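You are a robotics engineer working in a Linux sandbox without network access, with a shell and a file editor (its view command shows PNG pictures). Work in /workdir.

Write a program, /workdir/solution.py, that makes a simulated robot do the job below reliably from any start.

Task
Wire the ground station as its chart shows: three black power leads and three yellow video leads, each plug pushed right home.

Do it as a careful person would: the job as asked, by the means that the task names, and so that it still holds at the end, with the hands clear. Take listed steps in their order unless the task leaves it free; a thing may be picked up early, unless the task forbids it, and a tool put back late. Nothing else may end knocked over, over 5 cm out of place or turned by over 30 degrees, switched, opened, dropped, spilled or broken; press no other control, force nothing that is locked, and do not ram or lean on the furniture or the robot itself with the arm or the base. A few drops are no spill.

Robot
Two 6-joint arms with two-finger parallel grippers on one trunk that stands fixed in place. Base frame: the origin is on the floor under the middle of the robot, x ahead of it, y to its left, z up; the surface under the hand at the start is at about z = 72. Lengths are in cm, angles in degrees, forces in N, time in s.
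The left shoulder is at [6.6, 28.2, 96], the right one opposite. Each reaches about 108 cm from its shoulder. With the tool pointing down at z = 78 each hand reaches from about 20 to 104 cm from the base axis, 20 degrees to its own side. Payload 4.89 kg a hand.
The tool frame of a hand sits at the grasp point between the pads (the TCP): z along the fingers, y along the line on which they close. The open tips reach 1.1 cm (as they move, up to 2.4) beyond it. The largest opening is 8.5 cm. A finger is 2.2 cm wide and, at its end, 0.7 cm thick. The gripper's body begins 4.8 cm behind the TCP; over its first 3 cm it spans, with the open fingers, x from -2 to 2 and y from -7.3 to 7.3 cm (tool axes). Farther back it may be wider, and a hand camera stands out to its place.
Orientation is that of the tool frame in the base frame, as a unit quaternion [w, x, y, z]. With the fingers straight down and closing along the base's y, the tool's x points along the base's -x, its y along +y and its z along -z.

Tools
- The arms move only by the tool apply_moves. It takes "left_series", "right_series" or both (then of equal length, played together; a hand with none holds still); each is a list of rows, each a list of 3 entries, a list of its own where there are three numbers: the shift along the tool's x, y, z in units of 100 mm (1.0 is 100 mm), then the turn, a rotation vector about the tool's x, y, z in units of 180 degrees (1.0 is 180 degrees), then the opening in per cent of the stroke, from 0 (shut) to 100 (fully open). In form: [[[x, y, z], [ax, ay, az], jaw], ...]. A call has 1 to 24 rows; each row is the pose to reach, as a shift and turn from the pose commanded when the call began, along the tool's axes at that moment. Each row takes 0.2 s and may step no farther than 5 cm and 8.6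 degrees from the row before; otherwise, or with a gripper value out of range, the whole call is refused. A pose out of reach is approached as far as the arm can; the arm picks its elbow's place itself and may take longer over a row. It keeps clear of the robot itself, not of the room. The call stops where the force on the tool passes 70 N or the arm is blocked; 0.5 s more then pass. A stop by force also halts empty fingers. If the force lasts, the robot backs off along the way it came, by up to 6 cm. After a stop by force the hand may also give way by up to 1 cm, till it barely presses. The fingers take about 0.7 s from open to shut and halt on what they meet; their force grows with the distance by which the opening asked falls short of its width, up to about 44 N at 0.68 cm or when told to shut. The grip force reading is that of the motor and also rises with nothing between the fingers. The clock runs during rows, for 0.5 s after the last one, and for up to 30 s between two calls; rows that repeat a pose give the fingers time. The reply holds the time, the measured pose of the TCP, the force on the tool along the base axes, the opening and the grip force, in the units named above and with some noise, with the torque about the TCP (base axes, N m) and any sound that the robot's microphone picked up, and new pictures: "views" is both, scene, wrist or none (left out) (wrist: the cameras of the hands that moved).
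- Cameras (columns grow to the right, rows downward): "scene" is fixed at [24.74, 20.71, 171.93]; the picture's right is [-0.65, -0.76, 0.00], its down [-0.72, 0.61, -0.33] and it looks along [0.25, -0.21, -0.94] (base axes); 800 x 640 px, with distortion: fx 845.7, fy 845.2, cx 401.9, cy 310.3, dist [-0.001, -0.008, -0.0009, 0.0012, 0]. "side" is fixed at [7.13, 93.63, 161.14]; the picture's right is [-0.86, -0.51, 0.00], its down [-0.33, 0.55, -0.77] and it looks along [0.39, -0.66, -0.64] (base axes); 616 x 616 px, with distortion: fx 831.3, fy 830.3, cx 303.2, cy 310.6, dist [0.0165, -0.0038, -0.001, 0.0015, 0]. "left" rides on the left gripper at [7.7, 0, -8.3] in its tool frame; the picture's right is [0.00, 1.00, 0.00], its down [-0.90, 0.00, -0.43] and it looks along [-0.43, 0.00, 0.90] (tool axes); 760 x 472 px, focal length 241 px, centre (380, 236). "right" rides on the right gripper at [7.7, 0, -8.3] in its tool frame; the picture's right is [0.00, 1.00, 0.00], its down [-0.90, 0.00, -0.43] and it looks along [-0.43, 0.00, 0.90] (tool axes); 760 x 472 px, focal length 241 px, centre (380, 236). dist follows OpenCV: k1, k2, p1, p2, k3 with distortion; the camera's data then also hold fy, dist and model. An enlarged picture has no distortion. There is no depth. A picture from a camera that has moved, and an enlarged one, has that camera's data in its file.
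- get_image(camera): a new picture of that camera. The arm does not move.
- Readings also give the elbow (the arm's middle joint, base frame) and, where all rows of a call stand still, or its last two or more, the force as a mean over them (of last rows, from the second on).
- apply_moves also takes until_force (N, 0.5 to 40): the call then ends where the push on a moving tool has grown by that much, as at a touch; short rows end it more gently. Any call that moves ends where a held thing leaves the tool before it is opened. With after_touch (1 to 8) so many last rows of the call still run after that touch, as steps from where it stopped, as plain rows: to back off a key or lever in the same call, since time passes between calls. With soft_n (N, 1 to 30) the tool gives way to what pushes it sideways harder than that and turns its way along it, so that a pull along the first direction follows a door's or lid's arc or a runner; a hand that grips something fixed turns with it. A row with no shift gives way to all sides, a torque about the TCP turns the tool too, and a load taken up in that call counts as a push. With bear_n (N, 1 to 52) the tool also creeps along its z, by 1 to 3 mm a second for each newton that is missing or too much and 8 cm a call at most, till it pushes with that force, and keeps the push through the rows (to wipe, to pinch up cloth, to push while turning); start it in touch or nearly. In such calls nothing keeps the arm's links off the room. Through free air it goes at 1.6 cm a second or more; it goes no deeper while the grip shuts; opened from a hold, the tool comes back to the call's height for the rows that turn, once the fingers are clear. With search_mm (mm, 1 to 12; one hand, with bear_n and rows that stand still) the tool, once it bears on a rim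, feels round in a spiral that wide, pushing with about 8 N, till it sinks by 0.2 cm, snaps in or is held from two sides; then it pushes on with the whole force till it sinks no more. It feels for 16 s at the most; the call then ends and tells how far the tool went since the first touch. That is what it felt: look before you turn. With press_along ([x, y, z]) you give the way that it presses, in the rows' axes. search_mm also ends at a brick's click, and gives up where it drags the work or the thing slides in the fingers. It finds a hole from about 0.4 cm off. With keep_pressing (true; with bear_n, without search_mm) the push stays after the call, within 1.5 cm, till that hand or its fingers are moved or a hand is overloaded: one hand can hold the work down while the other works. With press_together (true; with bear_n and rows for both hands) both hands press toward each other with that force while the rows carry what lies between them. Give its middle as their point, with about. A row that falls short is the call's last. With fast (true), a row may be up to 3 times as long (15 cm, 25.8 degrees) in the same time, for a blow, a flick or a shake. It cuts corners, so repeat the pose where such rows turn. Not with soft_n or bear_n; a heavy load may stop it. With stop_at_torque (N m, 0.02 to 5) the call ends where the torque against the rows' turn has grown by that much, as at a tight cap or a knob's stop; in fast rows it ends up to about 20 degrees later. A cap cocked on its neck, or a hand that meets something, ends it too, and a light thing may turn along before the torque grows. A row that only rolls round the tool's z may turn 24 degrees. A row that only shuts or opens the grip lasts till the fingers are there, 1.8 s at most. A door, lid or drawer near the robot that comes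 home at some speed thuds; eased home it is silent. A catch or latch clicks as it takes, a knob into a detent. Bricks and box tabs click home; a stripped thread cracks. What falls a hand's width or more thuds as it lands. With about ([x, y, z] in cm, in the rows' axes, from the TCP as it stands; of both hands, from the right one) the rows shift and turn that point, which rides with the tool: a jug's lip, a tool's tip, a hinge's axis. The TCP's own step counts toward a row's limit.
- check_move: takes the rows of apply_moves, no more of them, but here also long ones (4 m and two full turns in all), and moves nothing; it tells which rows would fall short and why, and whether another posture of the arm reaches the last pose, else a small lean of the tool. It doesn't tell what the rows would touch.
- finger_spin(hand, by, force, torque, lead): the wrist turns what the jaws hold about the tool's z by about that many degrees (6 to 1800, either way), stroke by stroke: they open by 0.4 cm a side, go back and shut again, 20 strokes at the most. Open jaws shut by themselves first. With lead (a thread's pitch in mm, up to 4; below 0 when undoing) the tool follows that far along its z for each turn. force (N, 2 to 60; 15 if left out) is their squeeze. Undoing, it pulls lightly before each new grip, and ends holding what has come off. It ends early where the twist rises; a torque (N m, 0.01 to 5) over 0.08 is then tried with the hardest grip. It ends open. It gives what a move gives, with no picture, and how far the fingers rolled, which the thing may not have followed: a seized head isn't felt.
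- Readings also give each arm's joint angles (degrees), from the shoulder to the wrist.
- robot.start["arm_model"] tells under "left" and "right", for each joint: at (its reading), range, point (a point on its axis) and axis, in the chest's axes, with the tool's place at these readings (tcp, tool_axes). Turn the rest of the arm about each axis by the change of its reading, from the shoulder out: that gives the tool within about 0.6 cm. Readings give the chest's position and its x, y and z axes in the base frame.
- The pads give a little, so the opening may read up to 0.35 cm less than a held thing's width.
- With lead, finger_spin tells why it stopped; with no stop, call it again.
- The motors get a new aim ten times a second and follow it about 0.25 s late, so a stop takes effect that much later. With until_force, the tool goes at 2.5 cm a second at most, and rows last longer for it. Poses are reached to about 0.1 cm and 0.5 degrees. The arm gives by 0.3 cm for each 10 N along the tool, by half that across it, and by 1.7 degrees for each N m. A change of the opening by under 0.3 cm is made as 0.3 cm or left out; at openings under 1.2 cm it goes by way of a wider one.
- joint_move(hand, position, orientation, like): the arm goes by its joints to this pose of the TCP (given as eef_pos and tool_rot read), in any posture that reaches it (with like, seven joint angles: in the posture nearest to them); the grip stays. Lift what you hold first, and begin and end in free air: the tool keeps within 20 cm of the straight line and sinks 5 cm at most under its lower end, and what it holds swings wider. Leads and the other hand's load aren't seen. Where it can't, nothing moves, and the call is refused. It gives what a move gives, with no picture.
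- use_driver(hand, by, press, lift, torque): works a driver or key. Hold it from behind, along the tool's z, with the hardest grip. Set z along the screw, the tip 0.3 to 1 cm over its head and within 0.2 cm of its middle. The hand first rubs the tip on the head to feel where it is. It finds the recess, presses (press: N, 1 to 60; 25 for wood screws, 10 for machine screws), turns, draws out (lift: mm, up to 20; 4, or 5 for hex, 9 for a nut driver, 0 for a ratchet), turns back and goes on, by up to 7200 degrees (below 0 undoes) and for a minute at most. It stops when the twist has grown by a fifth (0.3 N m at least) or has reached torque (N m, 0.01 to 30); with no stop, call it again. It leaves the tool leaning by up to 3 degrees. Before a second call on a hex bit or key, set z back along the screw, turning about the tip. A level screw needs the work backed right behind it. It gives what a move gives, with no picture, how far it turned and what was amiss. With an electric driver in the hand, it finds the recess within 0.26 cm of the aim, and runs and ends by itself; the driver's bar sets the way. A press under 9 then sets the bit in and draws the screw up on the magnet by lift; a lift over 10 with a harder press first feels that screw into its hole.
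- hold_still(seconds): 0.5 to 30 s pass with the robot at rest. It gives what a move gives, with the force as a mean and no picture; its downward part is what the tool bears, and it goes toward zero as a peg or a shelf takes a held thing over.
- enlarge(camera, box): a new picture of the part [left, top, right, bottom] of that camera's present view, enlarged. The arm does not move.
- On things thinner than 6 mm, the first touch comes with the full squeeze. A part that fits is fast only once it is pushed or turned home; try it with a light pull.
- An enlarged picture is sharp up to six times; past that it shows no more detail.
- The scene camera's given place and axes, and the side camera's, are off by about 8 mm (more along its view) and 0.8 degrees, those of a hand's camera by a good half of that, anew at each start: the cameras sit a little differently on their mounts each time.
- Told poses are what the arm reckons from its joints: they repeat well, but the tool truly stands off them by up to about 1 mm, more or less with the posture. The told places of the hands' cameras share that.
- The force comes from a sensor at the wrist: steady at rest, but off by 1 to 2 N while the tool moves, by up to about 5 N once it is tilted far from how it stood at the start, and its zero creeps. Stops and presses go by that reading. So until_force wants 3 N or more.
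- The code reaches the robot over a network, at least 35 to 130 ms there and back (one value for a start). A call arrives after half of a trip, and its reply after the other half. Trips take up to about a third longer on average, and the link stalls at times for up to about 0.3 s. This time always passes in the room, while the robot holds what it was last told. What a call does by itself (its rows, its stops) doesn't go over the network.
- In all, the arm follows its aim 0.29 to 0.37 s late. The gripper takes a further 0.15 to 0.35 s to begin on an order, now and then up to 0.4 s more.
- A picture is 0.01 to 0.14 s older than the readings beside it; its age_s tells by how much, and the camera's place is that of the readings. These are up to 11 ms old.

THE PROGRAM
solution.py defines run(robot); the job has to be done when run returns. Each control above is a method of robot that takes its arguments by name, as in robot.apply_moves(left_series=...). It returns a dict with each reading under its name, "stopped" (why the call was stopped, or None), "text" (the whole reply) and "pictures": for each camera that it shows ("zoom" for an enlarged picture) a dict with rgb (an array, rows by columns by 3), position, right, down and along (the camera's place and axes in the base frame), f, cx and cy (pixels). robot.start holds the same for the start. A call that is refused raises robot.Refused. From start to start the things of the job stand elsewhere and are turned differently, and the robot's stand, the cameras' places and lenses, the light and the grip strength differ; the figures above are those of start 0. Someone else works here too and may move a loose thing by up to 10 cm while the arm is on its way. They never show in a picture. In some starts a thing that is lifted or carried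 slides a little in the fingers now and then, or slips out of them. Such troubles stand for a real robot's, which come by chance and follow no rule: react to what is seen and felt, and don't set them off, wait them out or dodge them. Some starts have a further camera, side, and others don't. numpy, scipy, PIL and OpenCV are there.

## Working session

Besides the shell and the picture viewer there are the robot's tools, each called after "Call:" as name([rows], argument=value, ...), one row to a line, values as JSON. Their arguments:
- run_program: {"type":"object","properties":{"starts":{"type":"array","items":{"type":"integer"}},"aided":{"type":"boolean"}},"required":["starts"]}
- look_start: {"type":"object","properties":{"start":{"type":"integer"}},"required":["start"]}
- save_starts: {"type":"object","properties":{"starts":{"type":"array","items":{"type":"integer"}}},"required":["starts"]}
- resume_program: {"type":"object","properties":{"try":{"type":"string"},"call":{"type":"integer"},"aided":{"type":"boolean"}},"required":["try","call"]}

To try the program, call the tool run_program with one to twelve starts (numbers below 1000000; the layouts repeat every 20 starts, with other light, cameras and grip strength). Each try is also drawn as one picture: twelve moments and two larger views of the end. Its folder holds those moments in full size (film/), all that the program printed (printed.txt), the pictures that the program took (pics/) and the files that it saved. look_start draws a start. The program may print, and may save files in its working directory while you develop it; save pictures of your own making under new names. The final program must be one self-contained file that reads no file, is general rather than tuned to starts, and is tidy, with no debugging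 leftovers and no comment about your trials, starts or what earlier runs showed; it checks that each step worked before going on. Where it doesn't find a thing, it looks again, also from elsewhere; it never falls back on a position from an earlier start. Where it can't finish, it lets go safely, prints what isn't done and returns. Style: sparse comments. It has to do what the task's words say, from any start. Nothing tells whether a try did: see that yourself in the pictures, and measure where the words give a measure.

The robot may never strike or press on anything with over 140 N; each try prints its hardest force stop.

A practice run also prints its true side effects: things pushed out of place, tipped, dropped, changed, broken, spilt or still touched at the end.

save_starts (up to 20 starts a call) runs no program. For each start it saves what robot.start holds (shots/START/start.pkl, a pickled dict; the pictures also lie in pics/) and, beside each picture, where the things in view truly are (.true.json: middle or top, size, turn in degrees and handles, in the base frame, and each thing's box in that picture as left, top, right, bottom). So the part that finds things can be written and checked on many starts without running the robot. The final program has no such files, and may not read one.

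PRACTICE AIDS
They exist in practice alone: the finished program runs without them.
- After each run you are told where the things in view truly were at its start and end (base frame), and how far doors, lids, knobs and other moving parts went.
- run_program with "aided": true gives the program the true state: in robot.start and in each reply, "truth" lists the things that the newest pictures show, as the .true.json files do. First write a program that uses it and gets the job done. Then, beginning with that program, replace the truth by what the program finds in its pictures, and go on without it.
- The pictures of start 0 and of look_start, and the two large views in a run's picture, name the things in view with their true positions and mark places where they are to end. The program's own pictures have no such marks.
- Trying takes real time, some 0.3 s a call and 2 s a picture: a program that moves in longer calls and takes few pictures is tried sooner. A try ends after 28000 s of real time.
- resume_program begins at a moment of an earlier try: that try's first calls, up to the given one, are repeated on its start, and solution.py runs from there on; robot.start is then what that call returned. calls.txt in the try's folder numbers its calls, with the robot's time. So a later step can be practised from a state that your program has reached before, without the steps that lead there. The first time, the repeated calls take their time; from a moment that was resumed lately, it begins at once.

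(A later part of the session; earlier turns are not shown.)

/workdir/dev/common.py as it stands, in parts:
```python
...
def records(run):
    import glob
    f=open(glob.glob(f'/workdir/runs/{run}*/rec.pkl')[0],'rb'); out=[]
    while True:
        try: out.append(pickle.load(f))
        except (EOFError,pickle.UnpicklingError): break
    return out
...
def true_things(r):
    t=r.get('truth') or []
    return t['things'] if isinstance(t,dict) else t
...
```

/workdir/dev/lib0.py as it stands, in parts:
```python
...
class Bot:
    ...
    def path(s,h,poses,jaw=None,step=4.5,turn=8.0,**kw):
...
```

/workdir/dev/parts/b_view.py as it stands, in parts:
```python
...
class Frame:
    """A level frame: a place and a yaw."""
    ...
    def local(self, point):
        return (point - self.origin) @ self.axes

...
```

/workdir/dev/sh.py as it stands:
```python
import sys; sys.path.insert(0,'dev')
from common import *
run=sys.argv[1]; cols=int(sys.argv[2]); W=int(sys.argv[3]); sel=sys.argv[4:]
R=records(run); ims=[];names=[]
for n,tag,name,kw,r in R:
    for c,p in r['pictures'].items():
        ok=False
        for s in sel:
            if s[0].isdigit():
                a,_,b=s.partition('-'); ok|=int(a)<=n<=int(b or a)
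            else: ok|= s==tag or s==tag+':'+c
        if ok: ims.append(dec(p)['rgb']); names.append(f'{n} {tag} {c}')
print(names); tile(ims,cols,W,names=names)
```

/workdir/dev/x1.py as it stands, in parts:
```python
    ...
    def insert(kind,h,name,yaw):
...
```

Call:
run_program(starts=[2,3,5,6], aided=true)

```text
start 2: the program ran to its end; ended at 1766 s after 843 calls; force stops 0; side effects: none; picture: runs/012_start2/film.png
truly, at the start (base frame, cm): power lead middle [49.7, 15.6, 72.4]; power plug middle [46.0, 6.0, 72.6], turned -13.0 degrees; power plug middle [49.1, 5.2, 72.6], turned -9.0 degrees; power lead middle [53.2, 12.7, 72.3]; power plug middle [52.9, 2.3, 72.6], turned -67.0 degrees; power plug middle [56.3, 2.8, 72.6], turned -98.0 degrees; power lead middle [64.0, 22.4, 72.2]; power plug middle [60.4, 12.8, 72.6], turned -52.0 degrees; power plug middle [63.7, 11.9, 72.6], turned -56.0 degrees; video lead middle [48.1, -16.8, 72.3]; video plug middle [45.1, -6.6, 72.6], turned -27.0 degrees; video plug middle [48.5, -6.2, 72.6], turned -139.0 degrees; video lead middle [54.0, -24.2, 72.3]; video plug middle [53.9, -13.6, 72.6], turned -43.0 degrees; video plug middle [57.2, -14.1, 72.6], turned -155.0 degrees; video lead middle [64.5, -8.8, 72.2]
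truly, at the end (base frame, cm): power lead middle [76.0, -12.1, 82.2]; power plug middle [70.4, -5.3, 76.8], turned -63.0 degrees; power plug middle [70.8, -20.0, 76.8], turned 128.0 degrees; power lead middle [76.3, 9.3, 81.5]; power plug middle [70.6, 12.5, 76.8], turned -61.0 degrees; power plug middle [70.4, 4.3, 76.8], turned 127.0 degrees; power lead middle [75.0, 10.7, 82.3]; power plug middle [70.6, 20.5, 76.8], turned -20.0 degrees; power plug middle [70.4, -0.5, 76.8], turned 40.0 degrees; video lead middle [78.5, -12.5, 82.7]; video plug middle [70.8, -14.0, 76.6], turned -119.0 degrees; video plug middle [76.7, -5.3, 76.6], turned 53.0 degrees; video lead middle [82.1, 7.8, 80.3]; video plug middle [76.7, 4.3, 76.6], turned -125.0 degrees; video plug middle [75.6, 12.5, 76.6], turned 59.0 degrees; video lead middle [80.6, 9.3, 82.1]
advance: the hanging plug could not be taken
advance: the left hand fell short of its goal
advance: the left hand fell short of its goal
advance: the left hand fell short of its goal
advance: the plug is not where it was seen
advance: the hanging plug could not be taken

start 3: the program ran to its end; ended at 1745 s after 749 calls; force stops 0; side effects: gs video1 a is still touched; picture: runs/012_start3/film.png
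truly, at the start (base frame, cm): power lead middle [33.2, 12.1, 72.4]; power plug middle [31.0, 1.9, 72.6], turned 1.0 degrees; power plug middle [34.7, 1.6, 72.6], turned 162.0 degrees; power lead middle [33.1, 4.7, 72.3]; power plug middle [35.3, -5.4, 72.6], turned -150.0 degrees; power plug middle [38.4, -4.2, 72.6], turned -9.0 degrees; power lead middle [48.5, 6.5, 72.3]; power plug middle [46.0, -3.6, 72.6], turned -91.0 degrees; power plug middle [49.4, -3.8, 72.6], turned -97.0 degrees; video lead middle [34.5, -28.6, 72.3]; video plug middle [31.7, -18.4, 72.6], turned -28.0 degrees; video plug middle [35.0, -18.0, 72.6], turned -140.0 degrees; video lead middle [40.0, -25.8, 72.3]; video plug middle [38.3, -15.3, 72.6], turned -30.0 degrees; video plug middle [41.7, -15.3, 72.6], turned -151.0 degrees; video lead middle [44.1, -32.9, 72.3]
truly, at the end (base frame, cm): power lead middle [33.2, 12.0, 72.4]; power plug middle [31.1, 1.9, 72.6], turned 0.0 degrees; power plug middle [34.7, 1.6, 72.6], turned 162.0 degrees; power lead middle [33.0, 4.7, 72.3]; power plug middle [35.3, -5.4, 72.6], turned -144.0 degrees; power plug middle [38.3, -4.2, 72.6], turned -134.0 degrees; power lead middle [48.5, 6.5, 72.3]; power plug middle [46.0, -3.6, 72.6], turned -91.0 degrees; power plug middle [49.4, -3.8, 72.6], turned -97.0 degrees; video lead middle [39.4, -11.6, 104.2]; video plug middle [37.7, -5.8, 119.0], turned -146.0 degrees; video plug middle [40.5, -11.0, 87.0], turned -52.0 degrees; video lead middle [67.1, -2.4, 82.2]; video plug middle [61.7, -5.7, 76.6], turned -157.0 degrees; video plug middle [60.6, 2.5, 76.6], turned 145.0 degrees; video lead middle [44.1, -32.9, 72.3]
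d fell short of its goal
advance: the right hand fell short of its goal
advance: the right hand fell short of its goal
advance: the right hand fell short of its goal
lay_down: the right hand fell short of its goal
lay_down: the right hand fell short of its goal
advance: the right hand fell short of its goal
advance: the right hand fell short of its goal
advance: the right hand fell short of its goal
advance: the right hand fell short of its goal
advance: the right hand fell short of its goal
advance: the right hand fell short of its goal
advance: the right hand fell short of its goal
advance: the right hand fell short of its goal
advance: the right hand fell short of its goal
advance: the right hand fell short of its goal
advance: the right hand fell short of its goal
advance: the right hand fell short of its goal
lay_down: the right hand fell short of its goal
lay_down: the right hand fell short of its goal
advance: the right hand fell short of its goal
advance: the right hand fell short of its goal
advance: the right hand fell short of its goal
advance: the right hand fell short of its goal
advance: the right hand fell short of its goal
advance: the right hand fell short of its goal
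advance: the right hand fell short of its goal
advance: the right hand fell short of its goal
advance: the right hand fell short of its goal
advance: the right hand fell short of its goal
advance: the right hand fell short of its goal
advance: the right hand fell short of its goal
lay_down: the right hand fell short of its goal
lay_down: the right hand fell short of its goal
advance: the right hand fell short of its goal
advance: the right hand fell short of its goal
advance: the right hand fell short of its goal
advance: the right hand fell short of its goal
advance: the right hand fell short of its goal
advance: the right hand fell short of its goal
advance: the right hand fell short of its goal
advance: the right hand fell short of its goal
advance: the right hand fell short of its goal
advance: the right hand fell short of its goal
advance: the right hand fell short of its goal
advance: the right hand fell short of its goal
lay_down: the right hand fell short of its goal
lay_down: the right hand fell short of its goal
Not done: the video lead from red VIDEO to IN B.
Not done: the video lead from OUT to monitor VIDEO.
Not done: the power lead from blue 5 V to hub 5 V.
Not done: the power lead from red 9 V to hub 9 V.
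Not done: the power lead from hub 12 V to monitor 12 V.

start 5: the program ran to its end; ended at 1699 s after 816 calls; force stops 0; side effects: gs power2 a on the floor; gs power2 b on the floor; picture: runs/012_start5/film.png
truly, at the start (base frame, cm): power lead middle [50.7, 19.5, 72.3]; power plug middle [46.0, 9.8, 72.6], turned -20.0 degrees; power plug middle [49.5, 9.5, 72.6], turned -31.0 degrees; power lead middle [56.0, 26.1, 72.3]; power plug middle [53.0, 16.3, 72.7], turned 57.0 degrees; power plug middle [56.2, 15.7, 72.6], turned -29.0 degrees; power lead middle [60.0, 16.8, 72.2]; power plug middle [60.5, 6.2, 72.6], turned -121.0 degrees; power plug middle [63.6, 7.4, 72.6], turned 0.0 degrees; video lead middle [50.0, -14.7, 72.3]; video plug middle [45.5, -5.0, 72.6], turned 14.0 degrees; video plug middle [48.8, -4.2, 72.6], turned 16.0 degrees; video lead middle [50.4, -18.6, 72.5]; video plug middle [53.1, -8.0, 72.6], turned -16.0 degrees; video plug middle [57.8, -10.8, 72.6], turned -27.0 degrees; video lead middle [64.0, -17.6, 72.2]
truly, at the end (base frame, cm): power lead middle [74.7, 15.4, 81.7]; power plug middle [70.6, 25.5, 76.8], turned -21.0 degrees; power plug middle [70.4, 4.5, 76.8], turned 124.0 degrees; power lead middle [36.5, 5.7, 0.4]; power plug middle [25.4, 11.7, 0.7], turned 17.0 degrees; power plug middle [42.5, 17.6, 0.6], turned -22.0 degrees; power lead middle [73.1, 13.3, 86.1]; power plug middle [70.4, 9.3, 76.8], turned 111.0 degrees; power plug middle [70.6, 17.5, 76.8], turned -173.0 degrees; video lead middle [81.9, 12.6, 80.1]; video plug middle [75.6, 17.5, 76.6], turned -128.0 degrees; video plug middle [76.7, 9.3, 76.6], turned 55.0 degrees; video lead middle [81.2, 14.9, 81.2];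 video plug middle [76.7, 4.5, 76.6], turned -143.0 degrees; video plug middle [75.6, 25.5, 76.6], turned -145.0 degrees; video lead middle [79.1, -7.8, 82.3]
advance: the hanging plug could not be taken
advance: the hanging plug could not be taken
advance: the plug did not go into blue 5 V
advance: the right hand fell short of its goal
advance: the right hand fell short of its goal
advance: the right hand fell short of its goal
advance: the right hand fell short of its goal
advance: the right hand fell short of its goal
advance: the right hand fell short of its goal
advance: the right hand fell short of its goal
advance: the right hand fell short of its goal
advance: the right hand fell short of its goal
advance: the right hand fell short of its goal
advance: the right hand fell short of its goal
advance: the right hand fell short of its goal
advance: the right hand fell short of its goal
advance: the right hand fell short of its goal
advance: the right hand fell short of its goal
advance: the right hand fell short of its goal
advance: the right hand fell short of its goal
advance: the right hand fell short of its goal
advance: the right hand fell short of its goal
advance: the right hand fell short of its goal
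advance: the right hand fell short of its goal
advance: the right hand fell short of its goal
advance: the right hand fell short of its goal
advance: the right hand fell short of its goal
Not done: the power lead from hub 12 V to monitor 12 V.

start 6: the program ran to its end; ended at 1749 s after 856 calls; force stops 0; side effects: none; picture: runs/012_start6/film.png
truly, at the start (base frame, cm): power lead middle [40.6, 30.1, 72.3]; power plug middle [36.9, 20.4, 72.6], turned 169.0 degrees; power plug middle [40.2, 19.7, 72.6], turned 170.0 degrees; power lead middle [43.8, 33.5, 72.3]; power plug middle [44.7, 23.1, 72.6], turned 156.0 degrees; power plug middle [48.0, 23.9, 72.6], turned -159.0 degrees; power lead middle [54.5, 30.6, 72.2]; power plug middle [52.1, 20.9, 72.6], turned -113.0 degrees; power plug middle [55.4, 20.0, 72.6], turned -21.0 degrees; video lead middle [45.7, 0.6, 72.4]; video plug middle [44.3, 11.4, 72.6], turned -1.0 degrees; video plug middle [47.7, 10.7, 72.6], turned 0.0 degrees; video lead middle [45.1, -6.6, 72.2]; video plug middle [42.9, 3.6, 72.6], turned -171.0 degrees; video plug middle [45.8, 4.1, 72.6], turned -169.0 degrees; video lead middle [52.7, -13.4, 72.3]
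truly, at the end (base frame, cm): power lead middle [64.7, 20.4, 81.8]; power plug middle [60.6, 30.5, 76.8], turned -65.0 degrees; power plug middle [60.4, 9.5, 76.8], turned 129.0 degrees; power lead middle [66.8, 19.4, 81.1]; power plug middle [60.6, 22.5, 76.8], turned -26.0 degrees; power plug middle [60.4, 14.3, 76.8], turned 26.0 degrees; power lead middle [65.9, -1.1, 82.3]; power plug middle [60.4, 4.7, 76.8], turned -19.0 degrees; power plug middle [60.8, -10.0, 76.8], turned 36.0 degrees; video lead middle [71.8, 19.4, 80.2]; video plug middle [65.6, 22.5, 76.6], turned 84.0 degrees; video plug middle [66.7, 14.3, 76.6], turned 167.0 degrees; video lead middle [70.5, 19.8, 80.5]; video plug middle [66.7, 9.5, 76.6], turned -116.0 degrees; video plug middle [65.6, 30.5, 76.6], turned 52.0 degrees; video lead middle [69.1, -2.6, 82.1]
advance: the hanging plug could not be taken
advance: the hanging plug could not be taken
advance: the hanging plug could not be taken
advance: the hanging plug could not be taken
```

```bash
cd /workdir; cat > dev/lg.sh <<'EOF'
#!/bin/bash
# lg.sh RUN from to : condensed log
awk -v a=${2:-0} -v b=${3:-99999} '$1>=a && $1<=b' /workdir/runs/$1*/log.txt | grep -v 'tool went since' | sed 's/ r= *[0-9]*//; s/t= */t=/' | cut -c1-${4:-150}
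EOF
chmod +x dev/lg.sh; dev/lg.sh 012_start3 0 260 220; tail -1 runs/012_start3/log.txt
```

```text
  14 t=29 survey left (9, 7, 8, 6, 8, 8) [55.49 -10.46 75.46] 0.21 0.10
  28 t=60 survey right (11, 8, 8, 8, 7, 7) [55.35 -10.56 75.60] 0.35 0.13
  30 t=69 LEAD video blue VIDEO IN A
  33 t=79 table ((1.00, 0.95, [-17.08 -4.90]), (0.97, 0.97, [-23.71 -7.95]), (0.96, 0.96, [-20.35 -7.59]), (0.94, 0.90, [-13.67 -4.87]))
  36 t=89 table ((0.97, 0.97, [-20.35 -7.59]), (0.94, 0.92, [-17.10 -4.91]), (0.92, 0.91, [-13.74 -4.91]))
  40 t=95 picked left [-16.96 -4.76 -2.93] 1.24
  51 t=125 hanging right [-14.63 -1.24 0.95] [-0.01 0.01 -1.00] (0.97, 0.98, 0.98)
  53 t=128 close [-0.01 -0.01 0.00] [0.97] [-0.01 -0.02 -0.03] 0.97
  56 t=131 grasp right [-0.02 -0.00 -0.04] 0.96 1.24
  67 t=151 hanging left [-14.72 0.59 2.11] [-0.10 0.07 -0.99] (0.83, 0.98, 0.87)
  69 t=154 close [-0.00 0.04 -0.02] [0.39] [0.04 -0.27 0.30] 0.70
  78 t=167 hanging left [-14.80 0.29 1.99] [-0.09 0.06 -0.99] (0.83, 0.98, 0.88)
  80 t=169 close [0.02 -0.02 -0.01] [0.49] [0.09 -0.24 0.30] 0.78
  89 t=182 hanging left [-14.85 0.20 1.89] [-0.10 0.05 -0.99] (0.84, 0.98, 0.89)
  91 t=184 close [-0.08 -0.05 -0.08] [0.50] [0.06 -0.21 0.26] 0.82
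 100 t=198 hanging left [-14.85 0.14 1.95] [-0.10 0.06 -0.99] (0.83, 0.98, 0.90)
 102 t=200 close [0.05 -0.03 -0.02] [0.50] [0.09 -0.25 0.30] 0.78
 111 t=213 hanging left [-14.92 0.21 1.94] [-0.10 0.07 -0.99] (0.82, 0.98, 0.90)
 113 t=216 close [-0.02 -0.03 0.03] [0.50] [0.08 -0.27 0.32] 0.72
 122 t=241 TROUBLE advance the hanging plug could not be taken
 128 t=259 table ((1.00, 0.97, [-14.95 -16.52]), (1.00, 0.96, [-16.22 13.54]), (0.97, 0.97, [-23.68 -7.97]), (0.96, 0.85, [-20.33 -7.60]))
 132 t=275 table ((1.00, 0.98, [-14.95 -16.60]))
 136 t=282 picked left [-14.85 -16.45 -2.93] 1.24
 148 t=314 hanging right [-18.58 -0.15 1.74] [0.12 0.01 -0.99] (0.98, 0.98, 0.98)
 150 t=316 close [0.00 -0.05 -0.11] [0.94] [0.00 0.01 0.02] 0.94
 153 t=319 grasp right [0.03 0.04 0.06] 0.92 1.20
 164 t=340 hanging left [-14.01 0.32 2.38] [-0.40 0.10 -0.91] (0.98, 0.98, 0.96)
 172 t=357 hanging left [-14.92 0.43 10.40] [-0.19 -0.37 -0.91] (0.98, 0.98, 0.97)
 174 t=359 close [0.02 -0.05 -0.05] [0.97] [0.01 0.00 0.00] 0.97
 177 t=362 grasp left [-0.02 0.12 -0.03] 0.97 1.24
 183 t=378 grasp right [0.03 -0.05 0.05] 0.97 1.20
 183 t=378 socket IN A [-0.01 -0.03 0.00]
 185 t=385 pushed [0.10 0.05 -0.24] True
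 188 t=388 gap IN A -0.06
 193 t=403 grasp left [-0.03 0.05 -0.05] 0.85 1.24
 193 t=403 socket blue VIDEO [0.04 -0.02 0.00]
 195 t=408 pushed [-0.05 0.03 0.01] True
 198 t=411 gap blue VIDEO -0.08
 201 t=419 LEAD video red VIDEO IN B
 204 t=429 table ((0.97, 0.97, [-23.69 -8.00]), (0.96, 0.96, [-20.33 -7.60]), (0.91, 0.88, [-8.42 -12.31]), (-0.29, 0.85, [-5.36 -13.77]))
 207 t=437 table ((0.96, 0.92, [-23.74 -7.96]), (0.90, 0.90, [-20.38 -7.59]))
 211 t=444 picked left [-23.61 -7.79 -2.93] 1.24
 222 t=474 hanging right [-14.85 -1.15 1.11] [-0.02 0.01 -1.00] (0.97, 0.98, 0.98)
 224 t=477 close [0.04 0.07 -0.06] [0.97] [0.00 -0.01 -0.01] 0.97
 227 t=479 grasp right [0.01 -0.02 0.01] 0.95 1.24
 238 t=500 hanging left [-14.75 0.36 2.00] [-0.10 0.07 -0.99] (0.98, 0.98, 0.88)
 240 t=502 close [-0.04 -0.05 0.05] [0.51] [0.09 -0.23 0.28] 0.68
 249 t=516 hanging left [-14.76 0.29 1.84] [-0.10 0.08 -0.99] (0.98, 0.98, 0.91)
 251 t=518 close [0.04 0.03 -0.03] [0.31] [0.08 -0.33 0.37] 0.60
 260 t=531 hanging left [-14.78 0.20 1.84] [-0.10 0.06 -0.99] (0.99, 0.98, 0.91)
 747 t= 1743 r=1246 TROUBLE lay_down the right hand fell short of its goal
```

```bash
cd /workdir && dev/lg.sh 012_start3 261 420 200 | head -50; python dev/sh.py 012_start3 4 480 63-69 78-80 100-102
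```

```text
 262 t=533 close [0.01 0.09 -0.03] [0.50] [0.07 -0.26 0.30] 0.76
 271 t=547 hanging left [-14.81 0.18 1.80] [-0.09 0.08 -0.99] (0.99, 0.98, 0.90)
 273 t=549 close [0.07 0.04 0.04] [0.43] [0.11 -0.33 0.39] 0.58
 282 t=562 hanging left [-14.80 0.11 1.81] [-0.09 0.06 -0.99] (0.99, 0.98, 0.92)
 284 t=564 close [-0.03 0.02 -0.06] [0.50] [0.05 -0.25 0.29] 0.77
 293 t=590 TROUBLE advance the hanging plug could not be taken
 299 t=608 table ((1.00, 0.96, [-16.34 13.56]), (1.00, 0.96, [-14.62 -16.13]), (0.88, 0.87, [-8.40 -12.31]), (-0.30, 0.85, [-5.35 -13.76]))
 302 t=616 table ((1.00, 0.95, [-16.32 13.63]))
 306 t=622 picked left [-16.13 13.78 -2.93] 1.20
 317 t=652 hanging right [-14.42 0.73 2.80] [0.34 0.66 -0.67] (0.98, 0.72, 0.46)
 324 t=670    [watch] right hand out of reach, approached as far as the arm can: row 4 (row 4: the arm would meet the robot's body; 
 324 t=670 TROUBLE advance the right hand fell short of its goal
 327 t=679    [park] right hand out of reach, approached as far as the arm can: row 1 (row 1: the arm would meet the robot's body; 
 327 t=679 TROUBLE advance the right hand fell short of its goal
 329 t=686    [park] right hand out of reach, approached as far as the arm can: row 22 (row 22: the arm would meet the robot's body
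 330 t=686    [park] right hand out of reach, approached as far as the arm can: row 1 (row 1: the arm would meet the robot's body; 
 330 t=686 TROUBLE advance the right hand fell short of its goal
 332 t=693    [park] right hand out of reach, approached as far as the arm can: row 22 (row 22: the arm would meet the robot's body
 333 t=694    [park] right hand out of reach, approached as far as the arm can: row 1 (row 1: the arm would meet the robot's body; 
 333 t=694 TROUBLE advance the right hand fell short of its goal
 335 t=701    [park] right hand out of reach, approached as far as the arm can: row 22 (row 22: the arm would meet the robot's body
 336 t=702    [park] right hand out of reach, approached as far as the arm can: row 1 (row 1: the arm would meet the robot's body; 
 336 t=702 TROUBLE advance the right hand fell short of its goal
 338 t=709    [park] right hand out of reach, approached as far as the arm can: row 22 (row 22: the arm would meet the robot's body
 339 t=710    [park] right hand out of reach, approached as far as the arm can: row 1 (row 1: the arm would meet the robot's body; 
 339 t=710 TROUBLE advance the right hand fell short of its goal
 341 t=716    [park] right hand out of reach, approached as far as the arm can: row 22 (row 22: the arm would meet the robot's body
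 342 t=718    [park] right hand out of reach, approached as far as the arm can: row 1 (row 1: the arm would meet the robot's body; 
 342 t=718 TROUBLE advance the right hand fell short of its goal
 344 t=724    [park] right hand out of reach, approached as far as the arm can: row 22 (row 22: the arm would meet the robot's body
 345 t=725    [park] right hand out of reach, approached as far as the arm can: row 1 (row 1: the arm would meet the robot's body; 
 345 t=725 TROUBLE advance the right hand fell short of its goal
 347 t=732    [park] right hand out of reach, approached as far as the arm can: row 22 (row 22: the arm would meet the robot's body
 348 t=733    [park] right hand out of reach, approached as far as the arm can: row 1 (row 1: the arm would meet the robot's body; 
 348 t=733 TROUBLE advance the right hand fell short of its goal
 350 t=740    [park] right hand out of reach, approached as far as the arm can: row 22 (row 22: the arm would meet the robot's body
 351 t=741    [park] right hand out of reach, approached as far as the arm can: row 1 (row 1: the arm would meet the robot's body; 
 351 t=741 TROUBLE advance the right hand fell short of its goal
 353 t=748    [park] right hand out of reach, approached as far as the arm can: row 22 (row 22: the arm would meet the robot's body
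 354 t=749    [park] right hand out of reach, approached as far as the arm can: row 1 (row 1: the arm would meet the robot's body; 
 354 t=749 TROUBLE advance the right hand fell short of its goal
 356 t=755    [park] right hand out of reach, approached as far as the arm can: row 22 (row 22: the arm would meet the robot's body
 357 t=756    [park] right hand out of reach, approached as far as the arm can: row 1 (row 1: the arm would meet the robot's body; 
 357 t=756 TROUBLE lay_down the right hand fell short of its goal
 359 t=763    [park] right hand out of reach, approached as far as the arm can: row 22 (row 22: the arm would meet the robot's body
 360 t=764    [park] right hand out of reach, approached as far as the arm can: row 1 (row 1: the arm would meet the robot's body; 
 360 t=764 TROUBLE lay_down the right hand fell short of its goal
 362 t=766 LEAD video OUT monitor VIDEO
 363 t=771    [park] right hand out of reach, approached as far as the arm can: row 22 (row 22: the arm would meet the robot's body
 364 t=772    [park] right hand out of reach, approached as far as the arm can: row 1 (row 1: the arm would meet the robot's body; 
['63 watch zoom', '65 watch zoom', '67 watch zoom', '69 close_on zoom', '78 watch zoom', '80 close_on zoom', '100 watch zoom', '102 close_on zoom']
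```

View /workdir/dev/m0.png

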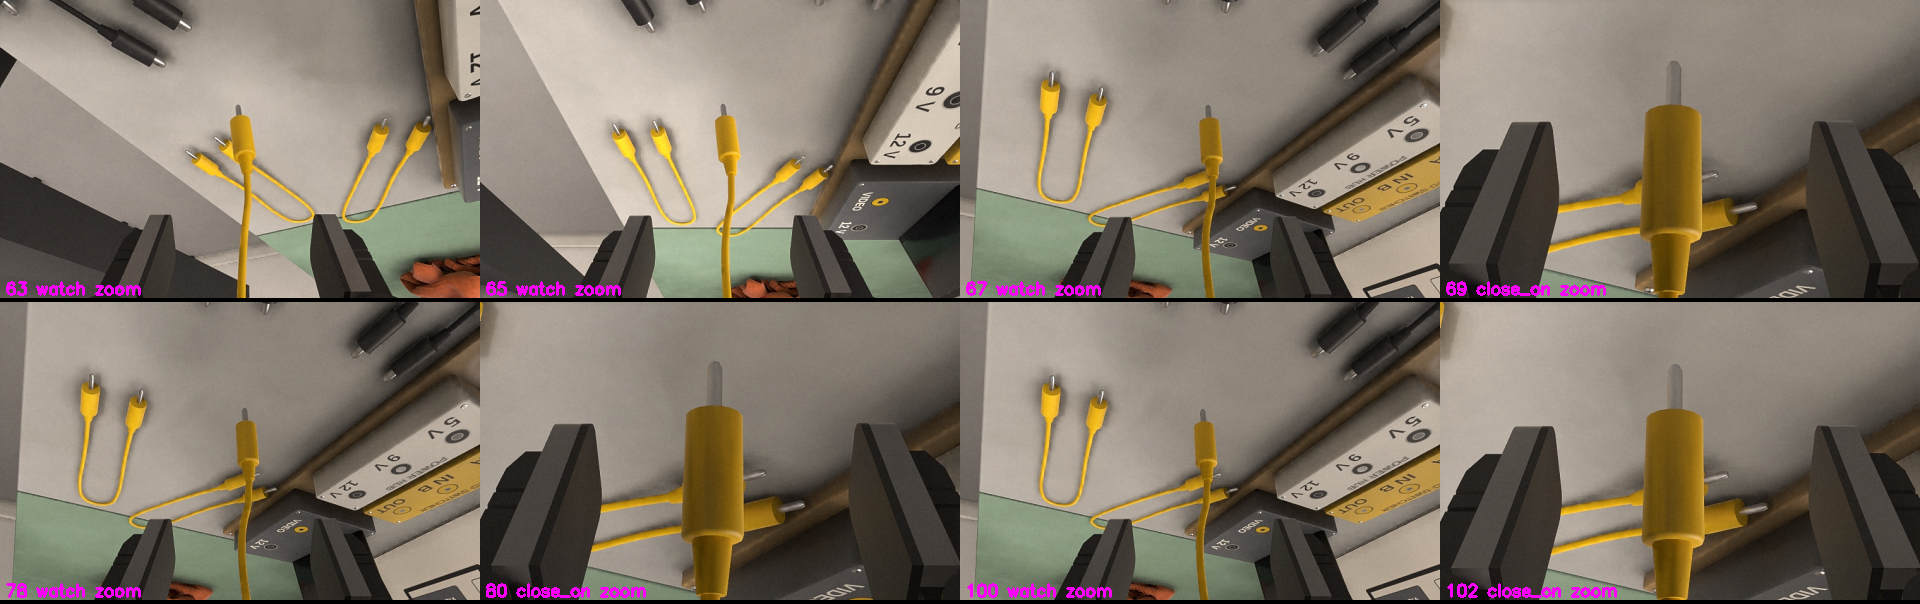

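```bash
cd /workdir && cat > dev/tr.py <<'EOF'
import sys; sys.path.insert(0,'dev')
from common import *
exec(''.join(open('dev/parts/'+f).read() for f in('a_head.py','b_view.py')))
R=records(sys.argv[1]); cal=[r[3] for r in R if r[2]=='note:cal'][-1]; B=Frame(*cal['boards']['left']); a,b=int(sys.argv[2]),int(sys.argv[3])
for n,tag,name,kw,r in R:
    if a<=n<=b and r['pictures']:
        print(n,tag,[(t['name'][0],B.local(np.array(t['centre'])).round(1).tolist(),t.get('tilt')) for t in true_things(r) if 'plug' in t['name'] and t['centre'][2]>73.2 and not 76.5<t['centre'][2]<76.9])
EOF
python dev/tr.py 012_start3 60 115; for s in 2 5 6; do echo == $s; dev/lg.sh 012_start$s 0 9999 150 | grep -E 'hanging|close|TROUBLE|LEAD' | awk '{ if ($3=="close") printf " %s %s %s %s %s\n", $7,$8,$9,$10,$11; else if ($3=="hanging") printf "\n%s", $0; else print "\n" $0}' | grep -v '^$' | head -42; done
```

```text
63 watch [('v', [-14.9, 0.3, 3.4], 6), ('v', [-17.8, -4.8, 34.3], 63)]
65 watch [('v', [-14.9, 0.3, 3.4], 6), ('v', [-17.8, -4.8, 34.3], 63)]
67 watch [('v', [-14.9, 0.3, 3.4], 6), ('v', [-17.8, -4.8, 34.3], 63)]
69 close_on [('v', [-14.5, -0.6, 3.2], 9), ('v', [-17.8, -4.8, 34.3], 63)]
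74 watch [('v', [-15.0, 0.0, 3.2], 6), ('v', [-17.8, -4.8, 34.3], 63)]
76 watch [('v', [-15.0, 0.0, 3.2], 6), ('v', [-17.8, -4.8, 34.3], 63)]
78 watch [('v', [-15.0, 0.0, 3.2], 6), ('v', [-17.8, -4.8, 34.3], 63)]
80 close_on [('v', [-14.6, -0.8, 3.1], 8), ('v', [-17.8, -4.8, 34.3], 63)]
85 watch [('v', [-15.0, 0.0, 3.2], 6), ('v', [-17.8, -4.8, 34.3], 63)]
87 watch [('v', [-15.0, 0.0, 3.2], 6), ('v', [-17.8, -4.8, 34.3], 63)]
89 watch [('v', [-15.0, 0.0, 3.2], 6), ('v', [-17.8, -4.8, 34.3], 63)]
91 close_on [('v', [-14.7, -0.8, 3.1], 8), ('v', [-17.8, -4.8, 34.3], 63)]
96 watch [('v', [-15.0, -0.1, 3.2], 6), ('v', [-17.8, -4.8, 34.3], 63)]
98 watch [('v', [-15.0, -0.1, 3.2], 6), ('v', [-17.8, -4.8, 34.3], 63)]
100 watch [('v', [-15.0, -0.1, 3.2], 6), ('v', [-17.8, -4.8, 34.3], 63)]
102 close_on [('v', [-14.6, -1.0, 3.1], 8), ('v', [-17.8, -4.8, 34.3], 63)]
107 watch [('v', [-15.1, -0.1, 3.2], 6), ('v', [-17.8, -4.8, 34.3], 63)]
109 watch [('v', [-15.1, -0.1, 3.2], 6), ('v', [-17.8, -4.8, 34.3], 63)]
111 watch [('v', [-15.1, -0.1, 3.2], 6), ('v', [-17.8, -4.8, 34.3], 63)]
113 close_on [('v', [-14.7, -1.0, 3.1], 8), ('v', [-17.8, -4.8, 34.3], 63)]
== 2
  29 t=63 LEAD video blue VIDEO IN A
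  58 t=137 hanging right [-14.31 -0.70 1.01] [0.09 0.06 -0.99] (0.52, 0.47, 0.93)
  65 t=148 hanging right [-14.29 -0.67 0.98] [0.09 0.06 -0.99] (0.50, 0.52, 0.94) [0.91] [0.02 -0.01 -0.00] 0.90
  81 t=173 hanging left [-14.78 0.04 2.25] [-0.09 0.09 -0.99] (0.44, 0.84, 0.92)
  88 t=184 hanging left [-14.78 0.05 2.26] [-0.08 0.08 -0.99] (0.42, 0.81, 0.93) [0.50] [0.14 -0.32 0.39] 0.48
  99 t=199 hanging left [-14.72 -0.17 2.15] [-0.06 0.04 -1.00] (0.41, 0.78, 0.93) [0.54] [0.07 -0.14 0.20] 0.75
 112 t=217 hanging left [-14.74 -0.38 2.13] [-0.07 0.05 -1.00] (0.40, 0.85, 0.93) [0.51] [0.06 -0.18 0.23] 0.71
 125 t=235 hanging left [-14.52 0.25 2.12] [-0.09 0.13 -0.99] (0.43, 0.79, 0.92) [0.14] [-0.10 -0.43 0.35] 0.34
 136 t=262 TROUBLE advance the hanging plug could not be taken
 150 t=311 TROUBLE advance the left hand fell short of its goal
 171 t=376 TROUBLE advance the left hand fell short of its goal
 192 t=442 TROUBLE advance the left hand fell short of its goal
 209 t=491 TROUBLE advance the plug is not where it was seen
 241 t=580 hanging right [-14.94 -0.59 0.78] [-0.03 0.05 -1.00] (0.48, 0.60, 0.96)
 248 t=591 hanging right [-14.95 -0.60 0.79] [-0.03 0.05 -1.00] (0.47, 0.59, 0.96) [0.89] [0.02 -0.01 -0.00] 0.88
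 264 t=617 hanging left [-14.90 0.76 2.08] [-0.14 0.04 -0.99] (0.44, 0.85, 0.92)
 271 t=628 hanging left [-14.86 0.64 2.03] [-0.09 -0.08 -0.99] (0.39, 0.90, 0.91) [0.86] [0.01 0.01 -0.01] 0.89
 300 t=685 LEAD video red VIDEO IN B
 327 t=757 hanging right [-18.58 0.31 1.48] [0.16 0.02 -0.99] (0.29, 0.43, 0.61)
 334 t=768 hanging right [-18.56 0.37 1.40] [0.18 0.04 -0.98] (0.39, 0.47, 0.73) [0.87] [0.01 -0.00 0.00] 0.87
 350 t=794 hanging left [-13.90 -0.40 2.78] [-0.36 0.18 -0.92] (0.57, 0.93, 0.93)
 358 t=811 hanging left [-14.85 0.58 10.71] [-0.27 -0.38 -0.89] (0.59, 0.90, 0.90) [0.90] [0.00 0.00 -0.00] 0.91
 386 t=868 LEAD video OUT monitor VIDEO
 415 t=943 hanging right [-15.21 -1.26 0.90] [-0.06 -0.01 -1.00] (0.46, 0.49, 0.93)
 422 t=954 hanging right [-15.12 -1.14 0.80] [0.01 0.09 -1.00] (0.43, 0.56, 0.95) [0.85] [0.01 -0.01 -0.01] 0.84
 438 t=979 hanging left [-14.72 0.37 2.01] [-0.14 0.04 -0.99] (0.41, 0.90, 0.92)
 445 t=990 hanging left [-14.72 0.41 2.03] [-0.14 0.04 -0.99] (0.43, 0.90, 0.91) [0.90] [-0.00 0.00 -0.01] 0.90
 474 t=1046 LEAD power blue 5 V hub 5 V
 497 t=1105 hanging left [-15.19 1.02 0.89] [-0.04 -0.02 -1.00] (0.96, 0.91, 0.91) [0.82] [0.02 0.02 -0.02] 0.80
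 513 t=1130 hanging right [-14.51 -1.01 1.96] [-0.15 -0.03 -0.99] (0.98, 0.90, 0.92) [0.81] [-0.00 0.00 0.00] 0.82
 542 t=1187 LEAD power red 9 V hub 9 V
 565 t=1245 hanging left [-14.54 0.65 0.88] [0.05 -0.07 -1.00] (0.97, 0.93, 0.92) [0.72] [-0.00 0.02 -0.04] 0.74
 581 t=1270 hanging right [-14.91 -0.19 2.01] [-0.10 -0.09 -0.99] (0.93, 0.87, 0.89) [0.28] [0.15 0.24 0.31] 0.30
 592 t=1285 hanging right [-14.64 -0.10 1.90] [-0.09 -0.10 -0.99] (0.96, 0.84, 0.88) [0.22] [0.03 0.31 0.32] 0.30
 603 t=1300 hanging right [-14.78 -0.14 1.90] [-0.10 -0.10 -0.99] (0.95, 0.87, 0.89) [0.21] [0.10 0.33 0.38] 0.25
 614 t=1315 hanging right [-14.77 -0.13 1.91] [-0.09 -0.10 -0.99] (0.94, 0.84, 0.89) [0.20] [0.08 0.31 0.34] 0.29
 625 t=1330 hanging right [-14.75 -0.05 1.90] [-0.09 -0.09 -0.99] (0.94, 0.85, 0.86) [0.20] [0.06 0.31 0.34] 0.27
 636 t=1357 TROUBLE advance the hanging plug could not be taken
 662 t=1428 hanging left [-18.70 -0.14 1.52] [0.14 -0.01 -0.99] (0.96, 0.81, 0.81) [0.81] [0.01 0.02 -0.01] 0.80
 676 t=1446 hanging left [-18.73 -0.31 1.51] [0.15 -0.02 -0.99] (0.95, 0.81, 0.86) [0.78] [-0.01 0.01 -0.02] 0.78
 690 t=1465 hanging left [-18.70 -0.41 1.54] [0.15 -0.02 -0.99] (0.95, 0.79, 0.85) [0.78] [-0.02 0.02 -0.05] 0.78
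 704 t=1484 hanging left [-18.73 -0.53 1.53] [0.15 -0.03 -0.99] (0.95, 0.79, 0.86) [0.80] [0.01 0.03 -0.04] 0.79
== 5
  29 t=66 LEAD video blue VIDEO IN A
  50 t=124 hanging right [-14.62 -0.90 1.07] [-0.03 0.02 -1.00] (0.98, 0.99, 0.99) [0.90] [-0.04 0.01 -0.02] 0.90
  66 t=150 hanging left [-15.02 0.46 2.17] [-0.10 0.07 -0.99] (0.79, 0.99, 0.94) [0.49] [0.13 -0.28 0.35] 0.72
  77 t=165 hanging left [-15.01 0.30 2.10] [-0.09 0.07 -0.99] (0.77, 0.99, 0.94) [0.49] [0.11 -0.27 0.33] 0.73
  88 t=181 hanging left [-15.02 0.24 2.06] [-0.09 0.08 -0.99] (0.77, 0.99, 0.94) [0.49] [0.11 -0.31 0.38] 0.68
  99 t=196 hanging left [-15.03 0.24 2.07] [-0.09 0.08 -0.99] (0.82, 0.99, 0.93) [0.49] [0.11 -0.28 0.35] 0.69
 110 t=211 hanging left [-14.92 0.05 2.02] [-0.09 0.07 -0.99] (0.85, 0.99, 0.93) [0.50] [0.09 -0.27 0.33] 0.74
 121 t=239 TROUBLE advance the hanging plug could not be taken
 144 t=300 hanging right [-15.15 -1.54 1.28] [-0.02 -0.06 -1.00] (0.99, 0.99, 0.95) [0.83] [-0.01 0.01 -0.00] 0.83
 160 t=325 hanging left [-14.00 0.05 2.18] [-0.09 -0.00 -1.00] (0.99, 0.99, 0.89) [0.92] [-0.04 0.01 -0.03] 0.92
 189 t=384 LEAD video red VIDEO IN B
 209 t=436 hanging right [-13.74 2.67 1.87] [0.11 0.05 -0.99] (0.99, 0.99, 0.99) [0.85] [-0.01 -0.00 -0.02] 0.86
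 225 t=463 hanging left [-15.41 -0.01 2.64] [-0.47 -0.11 -0.88] (0.87, 0.95, 0.88)
 233 t=480 hanging left [-14.78 0.22 10.60] [0.06 -0.48 -0.87] (0.99, 0.98, 0.99) [0.94] [-0.02 -0.01 -0.01] 0.95
 261 t=539 LEAD video OUT monitor VIDEO
 282 t=595 hanging right [-14.34 -1.27 0.83] [0.02 0.03 -1.00] (0.99, 0.99, 0.99) [0.91] [-0.02 0.01 -0.00] 0.91
 298 t=621 hanging left [-14.77 0.37 2.04] [-0.09 0.08 -0.99] (0.99, 0.99, 0.98) [0.54] [0.09 -0.30 0.36] 0.77
 309 t=637 hanging left [-14.82 0.19 1.95] [-0.08 0.08 -0.99] (0.99, 0.99, 0.99) [0.54] [0.10 -0.31 0.38] 0.79
 320 t=652 hanging left [-14.83 0.11 1.92] [-0.08 0.08 -0.99] (0.99, 0.99, 0.99) [0.51] [0.04 -0.26 0.29] 0.57
 331 t=668 hanging left [-14.86 0.05 1.92] [-0.08 0.08 -0.99] (0.99, 0.99, 0.99) [0.55] [0.13 -0.32 0.40] 0.86
 342 t=683 hanging left [-14.84 0.04 1.90] [-0.08 0.08 -0.99] (0.99, 0.99, 0.99) [0.55] [0.12 -0.31 0.38] 0.80
 353 t=711 TROUBLE advance the hanging plug could not be taken
 376 t=772 hanging right [-13.80 2.68 1.90] [0.12 0.03 -0.99] (0.99, 0.99, 0.99) [0.86] [-0.01 0.00 -0.01] 0.86
 392 t=798 hanging left [-14.60 -0.38 2.45] [-0.47 -0.13 -0.87] (0.83, 0.98, 0.95)
 400 t=816 hanging left [-14.62 0.35 10.33] [0.05 -0.47 -0.88] (0.98, 0.98, 0.98) [0.94] [-0.02 -0.01 0.01] 0.95
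 429 t=874 LEAD power blue 5 V hub 5 V
 450 t=933 hanging left [-13.75 0.50 0.83] [-0.07 -0.00 -1.00] (0.96, 0.96, 0.94) [0.28] [-0.06 -0.22 0.24] 0.68
 461 t=948 hanging left [-13.72 -0.33 0.92] [-0.08 -0.02 -1.00] (0.96, 0.96, 0.88) [0.52] [0.07 -0.12 0.19] 0.70
 475 t=967 hanging left [-13.78 -0.48 0.88] [-0.08 -0.01 -1.00] (0.97, 0.96, 0.85) [0.54] [0.08 -0.13 0.20] 0.71
 489 t=986 hanging left [-13.78 -0.57 0.89] [-0.08 -0.02 -1.00] (0.97, 0.96, 0.88) [0.56] [0.09 -0.11 0.20] 0.69
 505 t=1013 hanging right [-15.39 -0.71 1.42] [-0.05 -0.01 -1.00] (0.92, 0.91, 0.95) [0.80] [0.01 -0.00 0.00] 0.79
 526 t=1055 TROUBLE advance the plug did not go into blue 5 V
 546 t=1101 hanging left [-15.53 0.21 2.33] [-0.33 -0.16 -0.93] (0.75, 0.92, 0.77) [0.83] [-0.02 0.01 -0.03] 0.81
 575 t=1164 LEAD power red 9 V hub 9 V
 596 t=1220 hanging left [-15.09 1.04 1.00] [-0.02 -0.01 -1.00] (0.98, 0.95, 0.92) [0.88] [0.00 0.00 0.00] 0.88
 612 t=1245 hanging right [-14.55 -0.10 2.21] [-0.17 0.00 -0.98] (0.96, 0.94, 0.91) [0.83] [-0.02 0.01 -0.00] 0.82
 640 t=1302 LEAD power hub 12 V monitor 12 V
 647 t=1322 TROUBLE advance the right hand fell short of its goal
 654 t=1337 TROUBLE advance the right hand fell short of its goal
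 661 t=1352 TROUBLE advance the right hand fell short of its goal
 668 t=1367 TROUBLE advance the right hand fell short of its goal
 675 t=1382 TROUBLE advance the right hand fell short of its goal
== 6
  29 t=67 LEAD video blue VIDEO IN A
  50 t=123 hanging right [-14.68 -0.71 0.90] [-0.02 0.02 -1.00] (0.98, 0.97, 0.99) [0.98] [-0.02 0.01 -0.00] 0.98
  66 t=149 hanging left [-14.91 0.26 2.16] [-0.09 0.06 -0.99] (0.85, 0.89, 0.85) [0.28] [-0.02 -0.22 0.22] 0.88
  77 t=164 hanging left [-15.05 0.10 2.05] [-0.10 0.07 -0.99] (0.89, 0.82, 0.84) [0.33] [0.02 -0.28 0.30] 0.88
  88 t=180 hanging left [-15.10 0.06 2.05] [-0.09 0.07 -0.99] (0.90, 0.79, 0.84) [0.37] [0.03 -0.27 0.28] 0.87
  99 t=196 hanging left [-14.90 -0.34 1.89] [-0.04 -0.02 -1.00] (0.74, 0.88, 0.88) [0.88] [-0.01 -0.00 -0.00] 0.88
 113 t=215 hanging left [-15.11 -0.02 2.00] [-0.10 0.06 -0.99] (0.90, 0.81, 0.80) [0.42] [0.05 -0.26 0.30] 0.88
 124 t=243 TROUBLE advance the hanging plug could not be taken
 148 t=308 hanging right [-14.46 -0.97 3.05] [-0.02 -0.61 -0.79] (0.95, 0.98, 0.92)
 156 t=324 hanging right [-13.36 -0.21 10.96] [0.63 -0.27 -0.73] (0.99, 0.89, 0.89) [0.84] [-0.01 0.01 0.00] 0.86
 173 t=355 hanging left [-13.38 -3.46 1.89] [0.09 0.02 -1.00] (0.95, 0.87, 0.90) [0.74] [-0.00 -0.02 0.02] 0.73
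 202 t=414 LEAD video red VIDEO IN B
 223 t=469 hanging right [-15.06 -1.13 0.94] [-0.03 0.01 -1.00] (0.97, 0.98, 0.99) [0.98] [-0.01 0.01 0.00] 0.98
 239 t=496 hanging left [-14.59 0.40 1.88] [-0.14 0.01 -0.99] (0.99, 0.99, 0.96) [0.76] [-0.03 -0.01 -0.00] 0.77
 267 t=551 LEAD video OUT monitor VIDEO
 288 t=608 hanging right [-14.17 -1.11 0.86] [-0.01 0.01 -1.00] (0.98, 0.98, 0.99) [0.98] [-0.05 0.05 0.02] 0.98
 304 t=634 hanging left [-15.03 0.34 1.97] [-0.09 0.05 -0.99] (0.99, 0.99, 0.98) [0.57] [0.11 -0.15 0.22] 0.82
 318 t=653 hanging left [-14.96 0.24 1.81] [-0.09 0.06 -0.99] (0.99, 0.99, 0.98) [0.54] [0.08 -0.25 0.31] 0.86
 329 t=668 hanging left [-14.89 0.11 1.79] [-0.09 0.06 -0.99] (0.99, 0.99, 0.98) [0.48] [0.06 -0.26 0.30] 0.85
 340 t=684 hanging left [-14.95 0.15 1.79] [-0.09 0.06 -0.99] (0.99, 0.99, 0.98) [0.54] [0.07 -0.26 0.31] 0.87
 351 t=699 hanging left [-14.97 0.18 1.78] [-0.09 0.07 -0.99] (0.99, 0.99, 0.98) [0.54] [0.07 -0.25 0.30] 0.86
 362 t=726 TROUBLE advance the hanging plug could not be taken
 385 t=786 hanging right [-13.89 2.96 1.78] [0.10 0.05 -0.99] (0.99, 0.98, 0.99) [0.94] [-0.00 -0.01 -0.02] 0.94
 401 t=813 hanging left [-14.81 -0.47 2.63] [-0.46 -0.14 -0.88] (0.85, 0.98, 0.92)
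 409 t=830 hanging left [-14.73 0.08 10.66] [0.06 -0.47 -0.88] (0.99, 0.97, 0.97) [0.81] [0.01 0.00 -0.00] 0.81
 438 t=890 LEAD power blue 5 V hub 5 V
 459 t=948 hanging left [-14.46 0.84 0.92] [-0.02 -0.05 -1.00] (0.97, 0.92, 0.79) [0.77] [-0.01 -0.01 0.00] 0.77
 475 t=974 hanging right [-15.31 -0.13 2.26] [-0.09 -0.04 -0.99] (0.90, 0.96, 0.91) [0.49] [0.08 0.12 0.18] 0.65
 489 t=993 hanging right [-15.20 -0.09 2.17] [-0.09 -0.04 -1.00] (0.87, 0.96, 0.91) [0.30] [-0.00 0.16 0.18] 0.67
 503 t=1012 hanging right [-15.21 0.06 2.11] [-0.09 -0.05 -1.00] (0.87, 0.97, 0.93) [0.49] [0.07 0.16 0.22] 0.68
 517 t=1031 hanging right [-15.23 0.02 2.12] [-0.09 -0.05 -1.00] (0.84, 0.96, 0.93) [0.45] [0.05 0.17 0.22] 0.67
 531 t=1050 hanging right [-15.30 -0.06 2.11] [-0.09 -0.05 -0.99] (0.87, 0.96, 0.93) [0.31] [0.03 0.20 0.23] 0.67
 542 t=1077 TROUBLE advance the hanging plug could not be taken
 568 t=1151 hanging left [-18.81 -0.93 1.39] [0.08 -0.06 -0.99] (0.95, 0.90, 0.89) [0.78] [-0.01 -0.01 -0.00] 0.79
 584 t=1177 hanging right [-14.38 -0.48 2.76] [-0.40 -0.11 -0.91] (0.98, 0.97, 0.80)
 592 t=1194 hanging right [-15.25 -0.33 10.69] [-0.17 0.40 -0.90] (0.87, 0.92, 0.73) [0.76] [-0.01 0.00 -0.00] 0.76
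 621 t=1259 LEAD power red 9 V hub 9 V
 642 t=1314 hanging left [-15.17 1.02 0.79] [-0.05 -0.04 -1.00] (0.94, 0.94, 0.81) [0.78] [-0.01 -0.00 -0.00] 0.79
 658 t=1341 hanging right [-14.88 -0.77 2.08] [-0.13 -0.02 -0.99] (0.98, 0.97, 0.91) [0.82] [0.00 -0.01 -0.01] 0.82
 686 t=1396 LEAD power hub 12 V monitor 12 V
 707 t=1452 hanging left [-14.47 0.76 0.85] [0.12 -0.12 -0.99] (0.96, 0.92, 0.83) [0.75] [-0.02 -0.02 0.00] 0.76
 723 t=1478 hanging right [-15.82 -0.59 2.02] [-0.15 -0.13 -0.98] (0.98, 0.97, 0.96) [0.24] [0.34 0.31 0.42] 0.27
```

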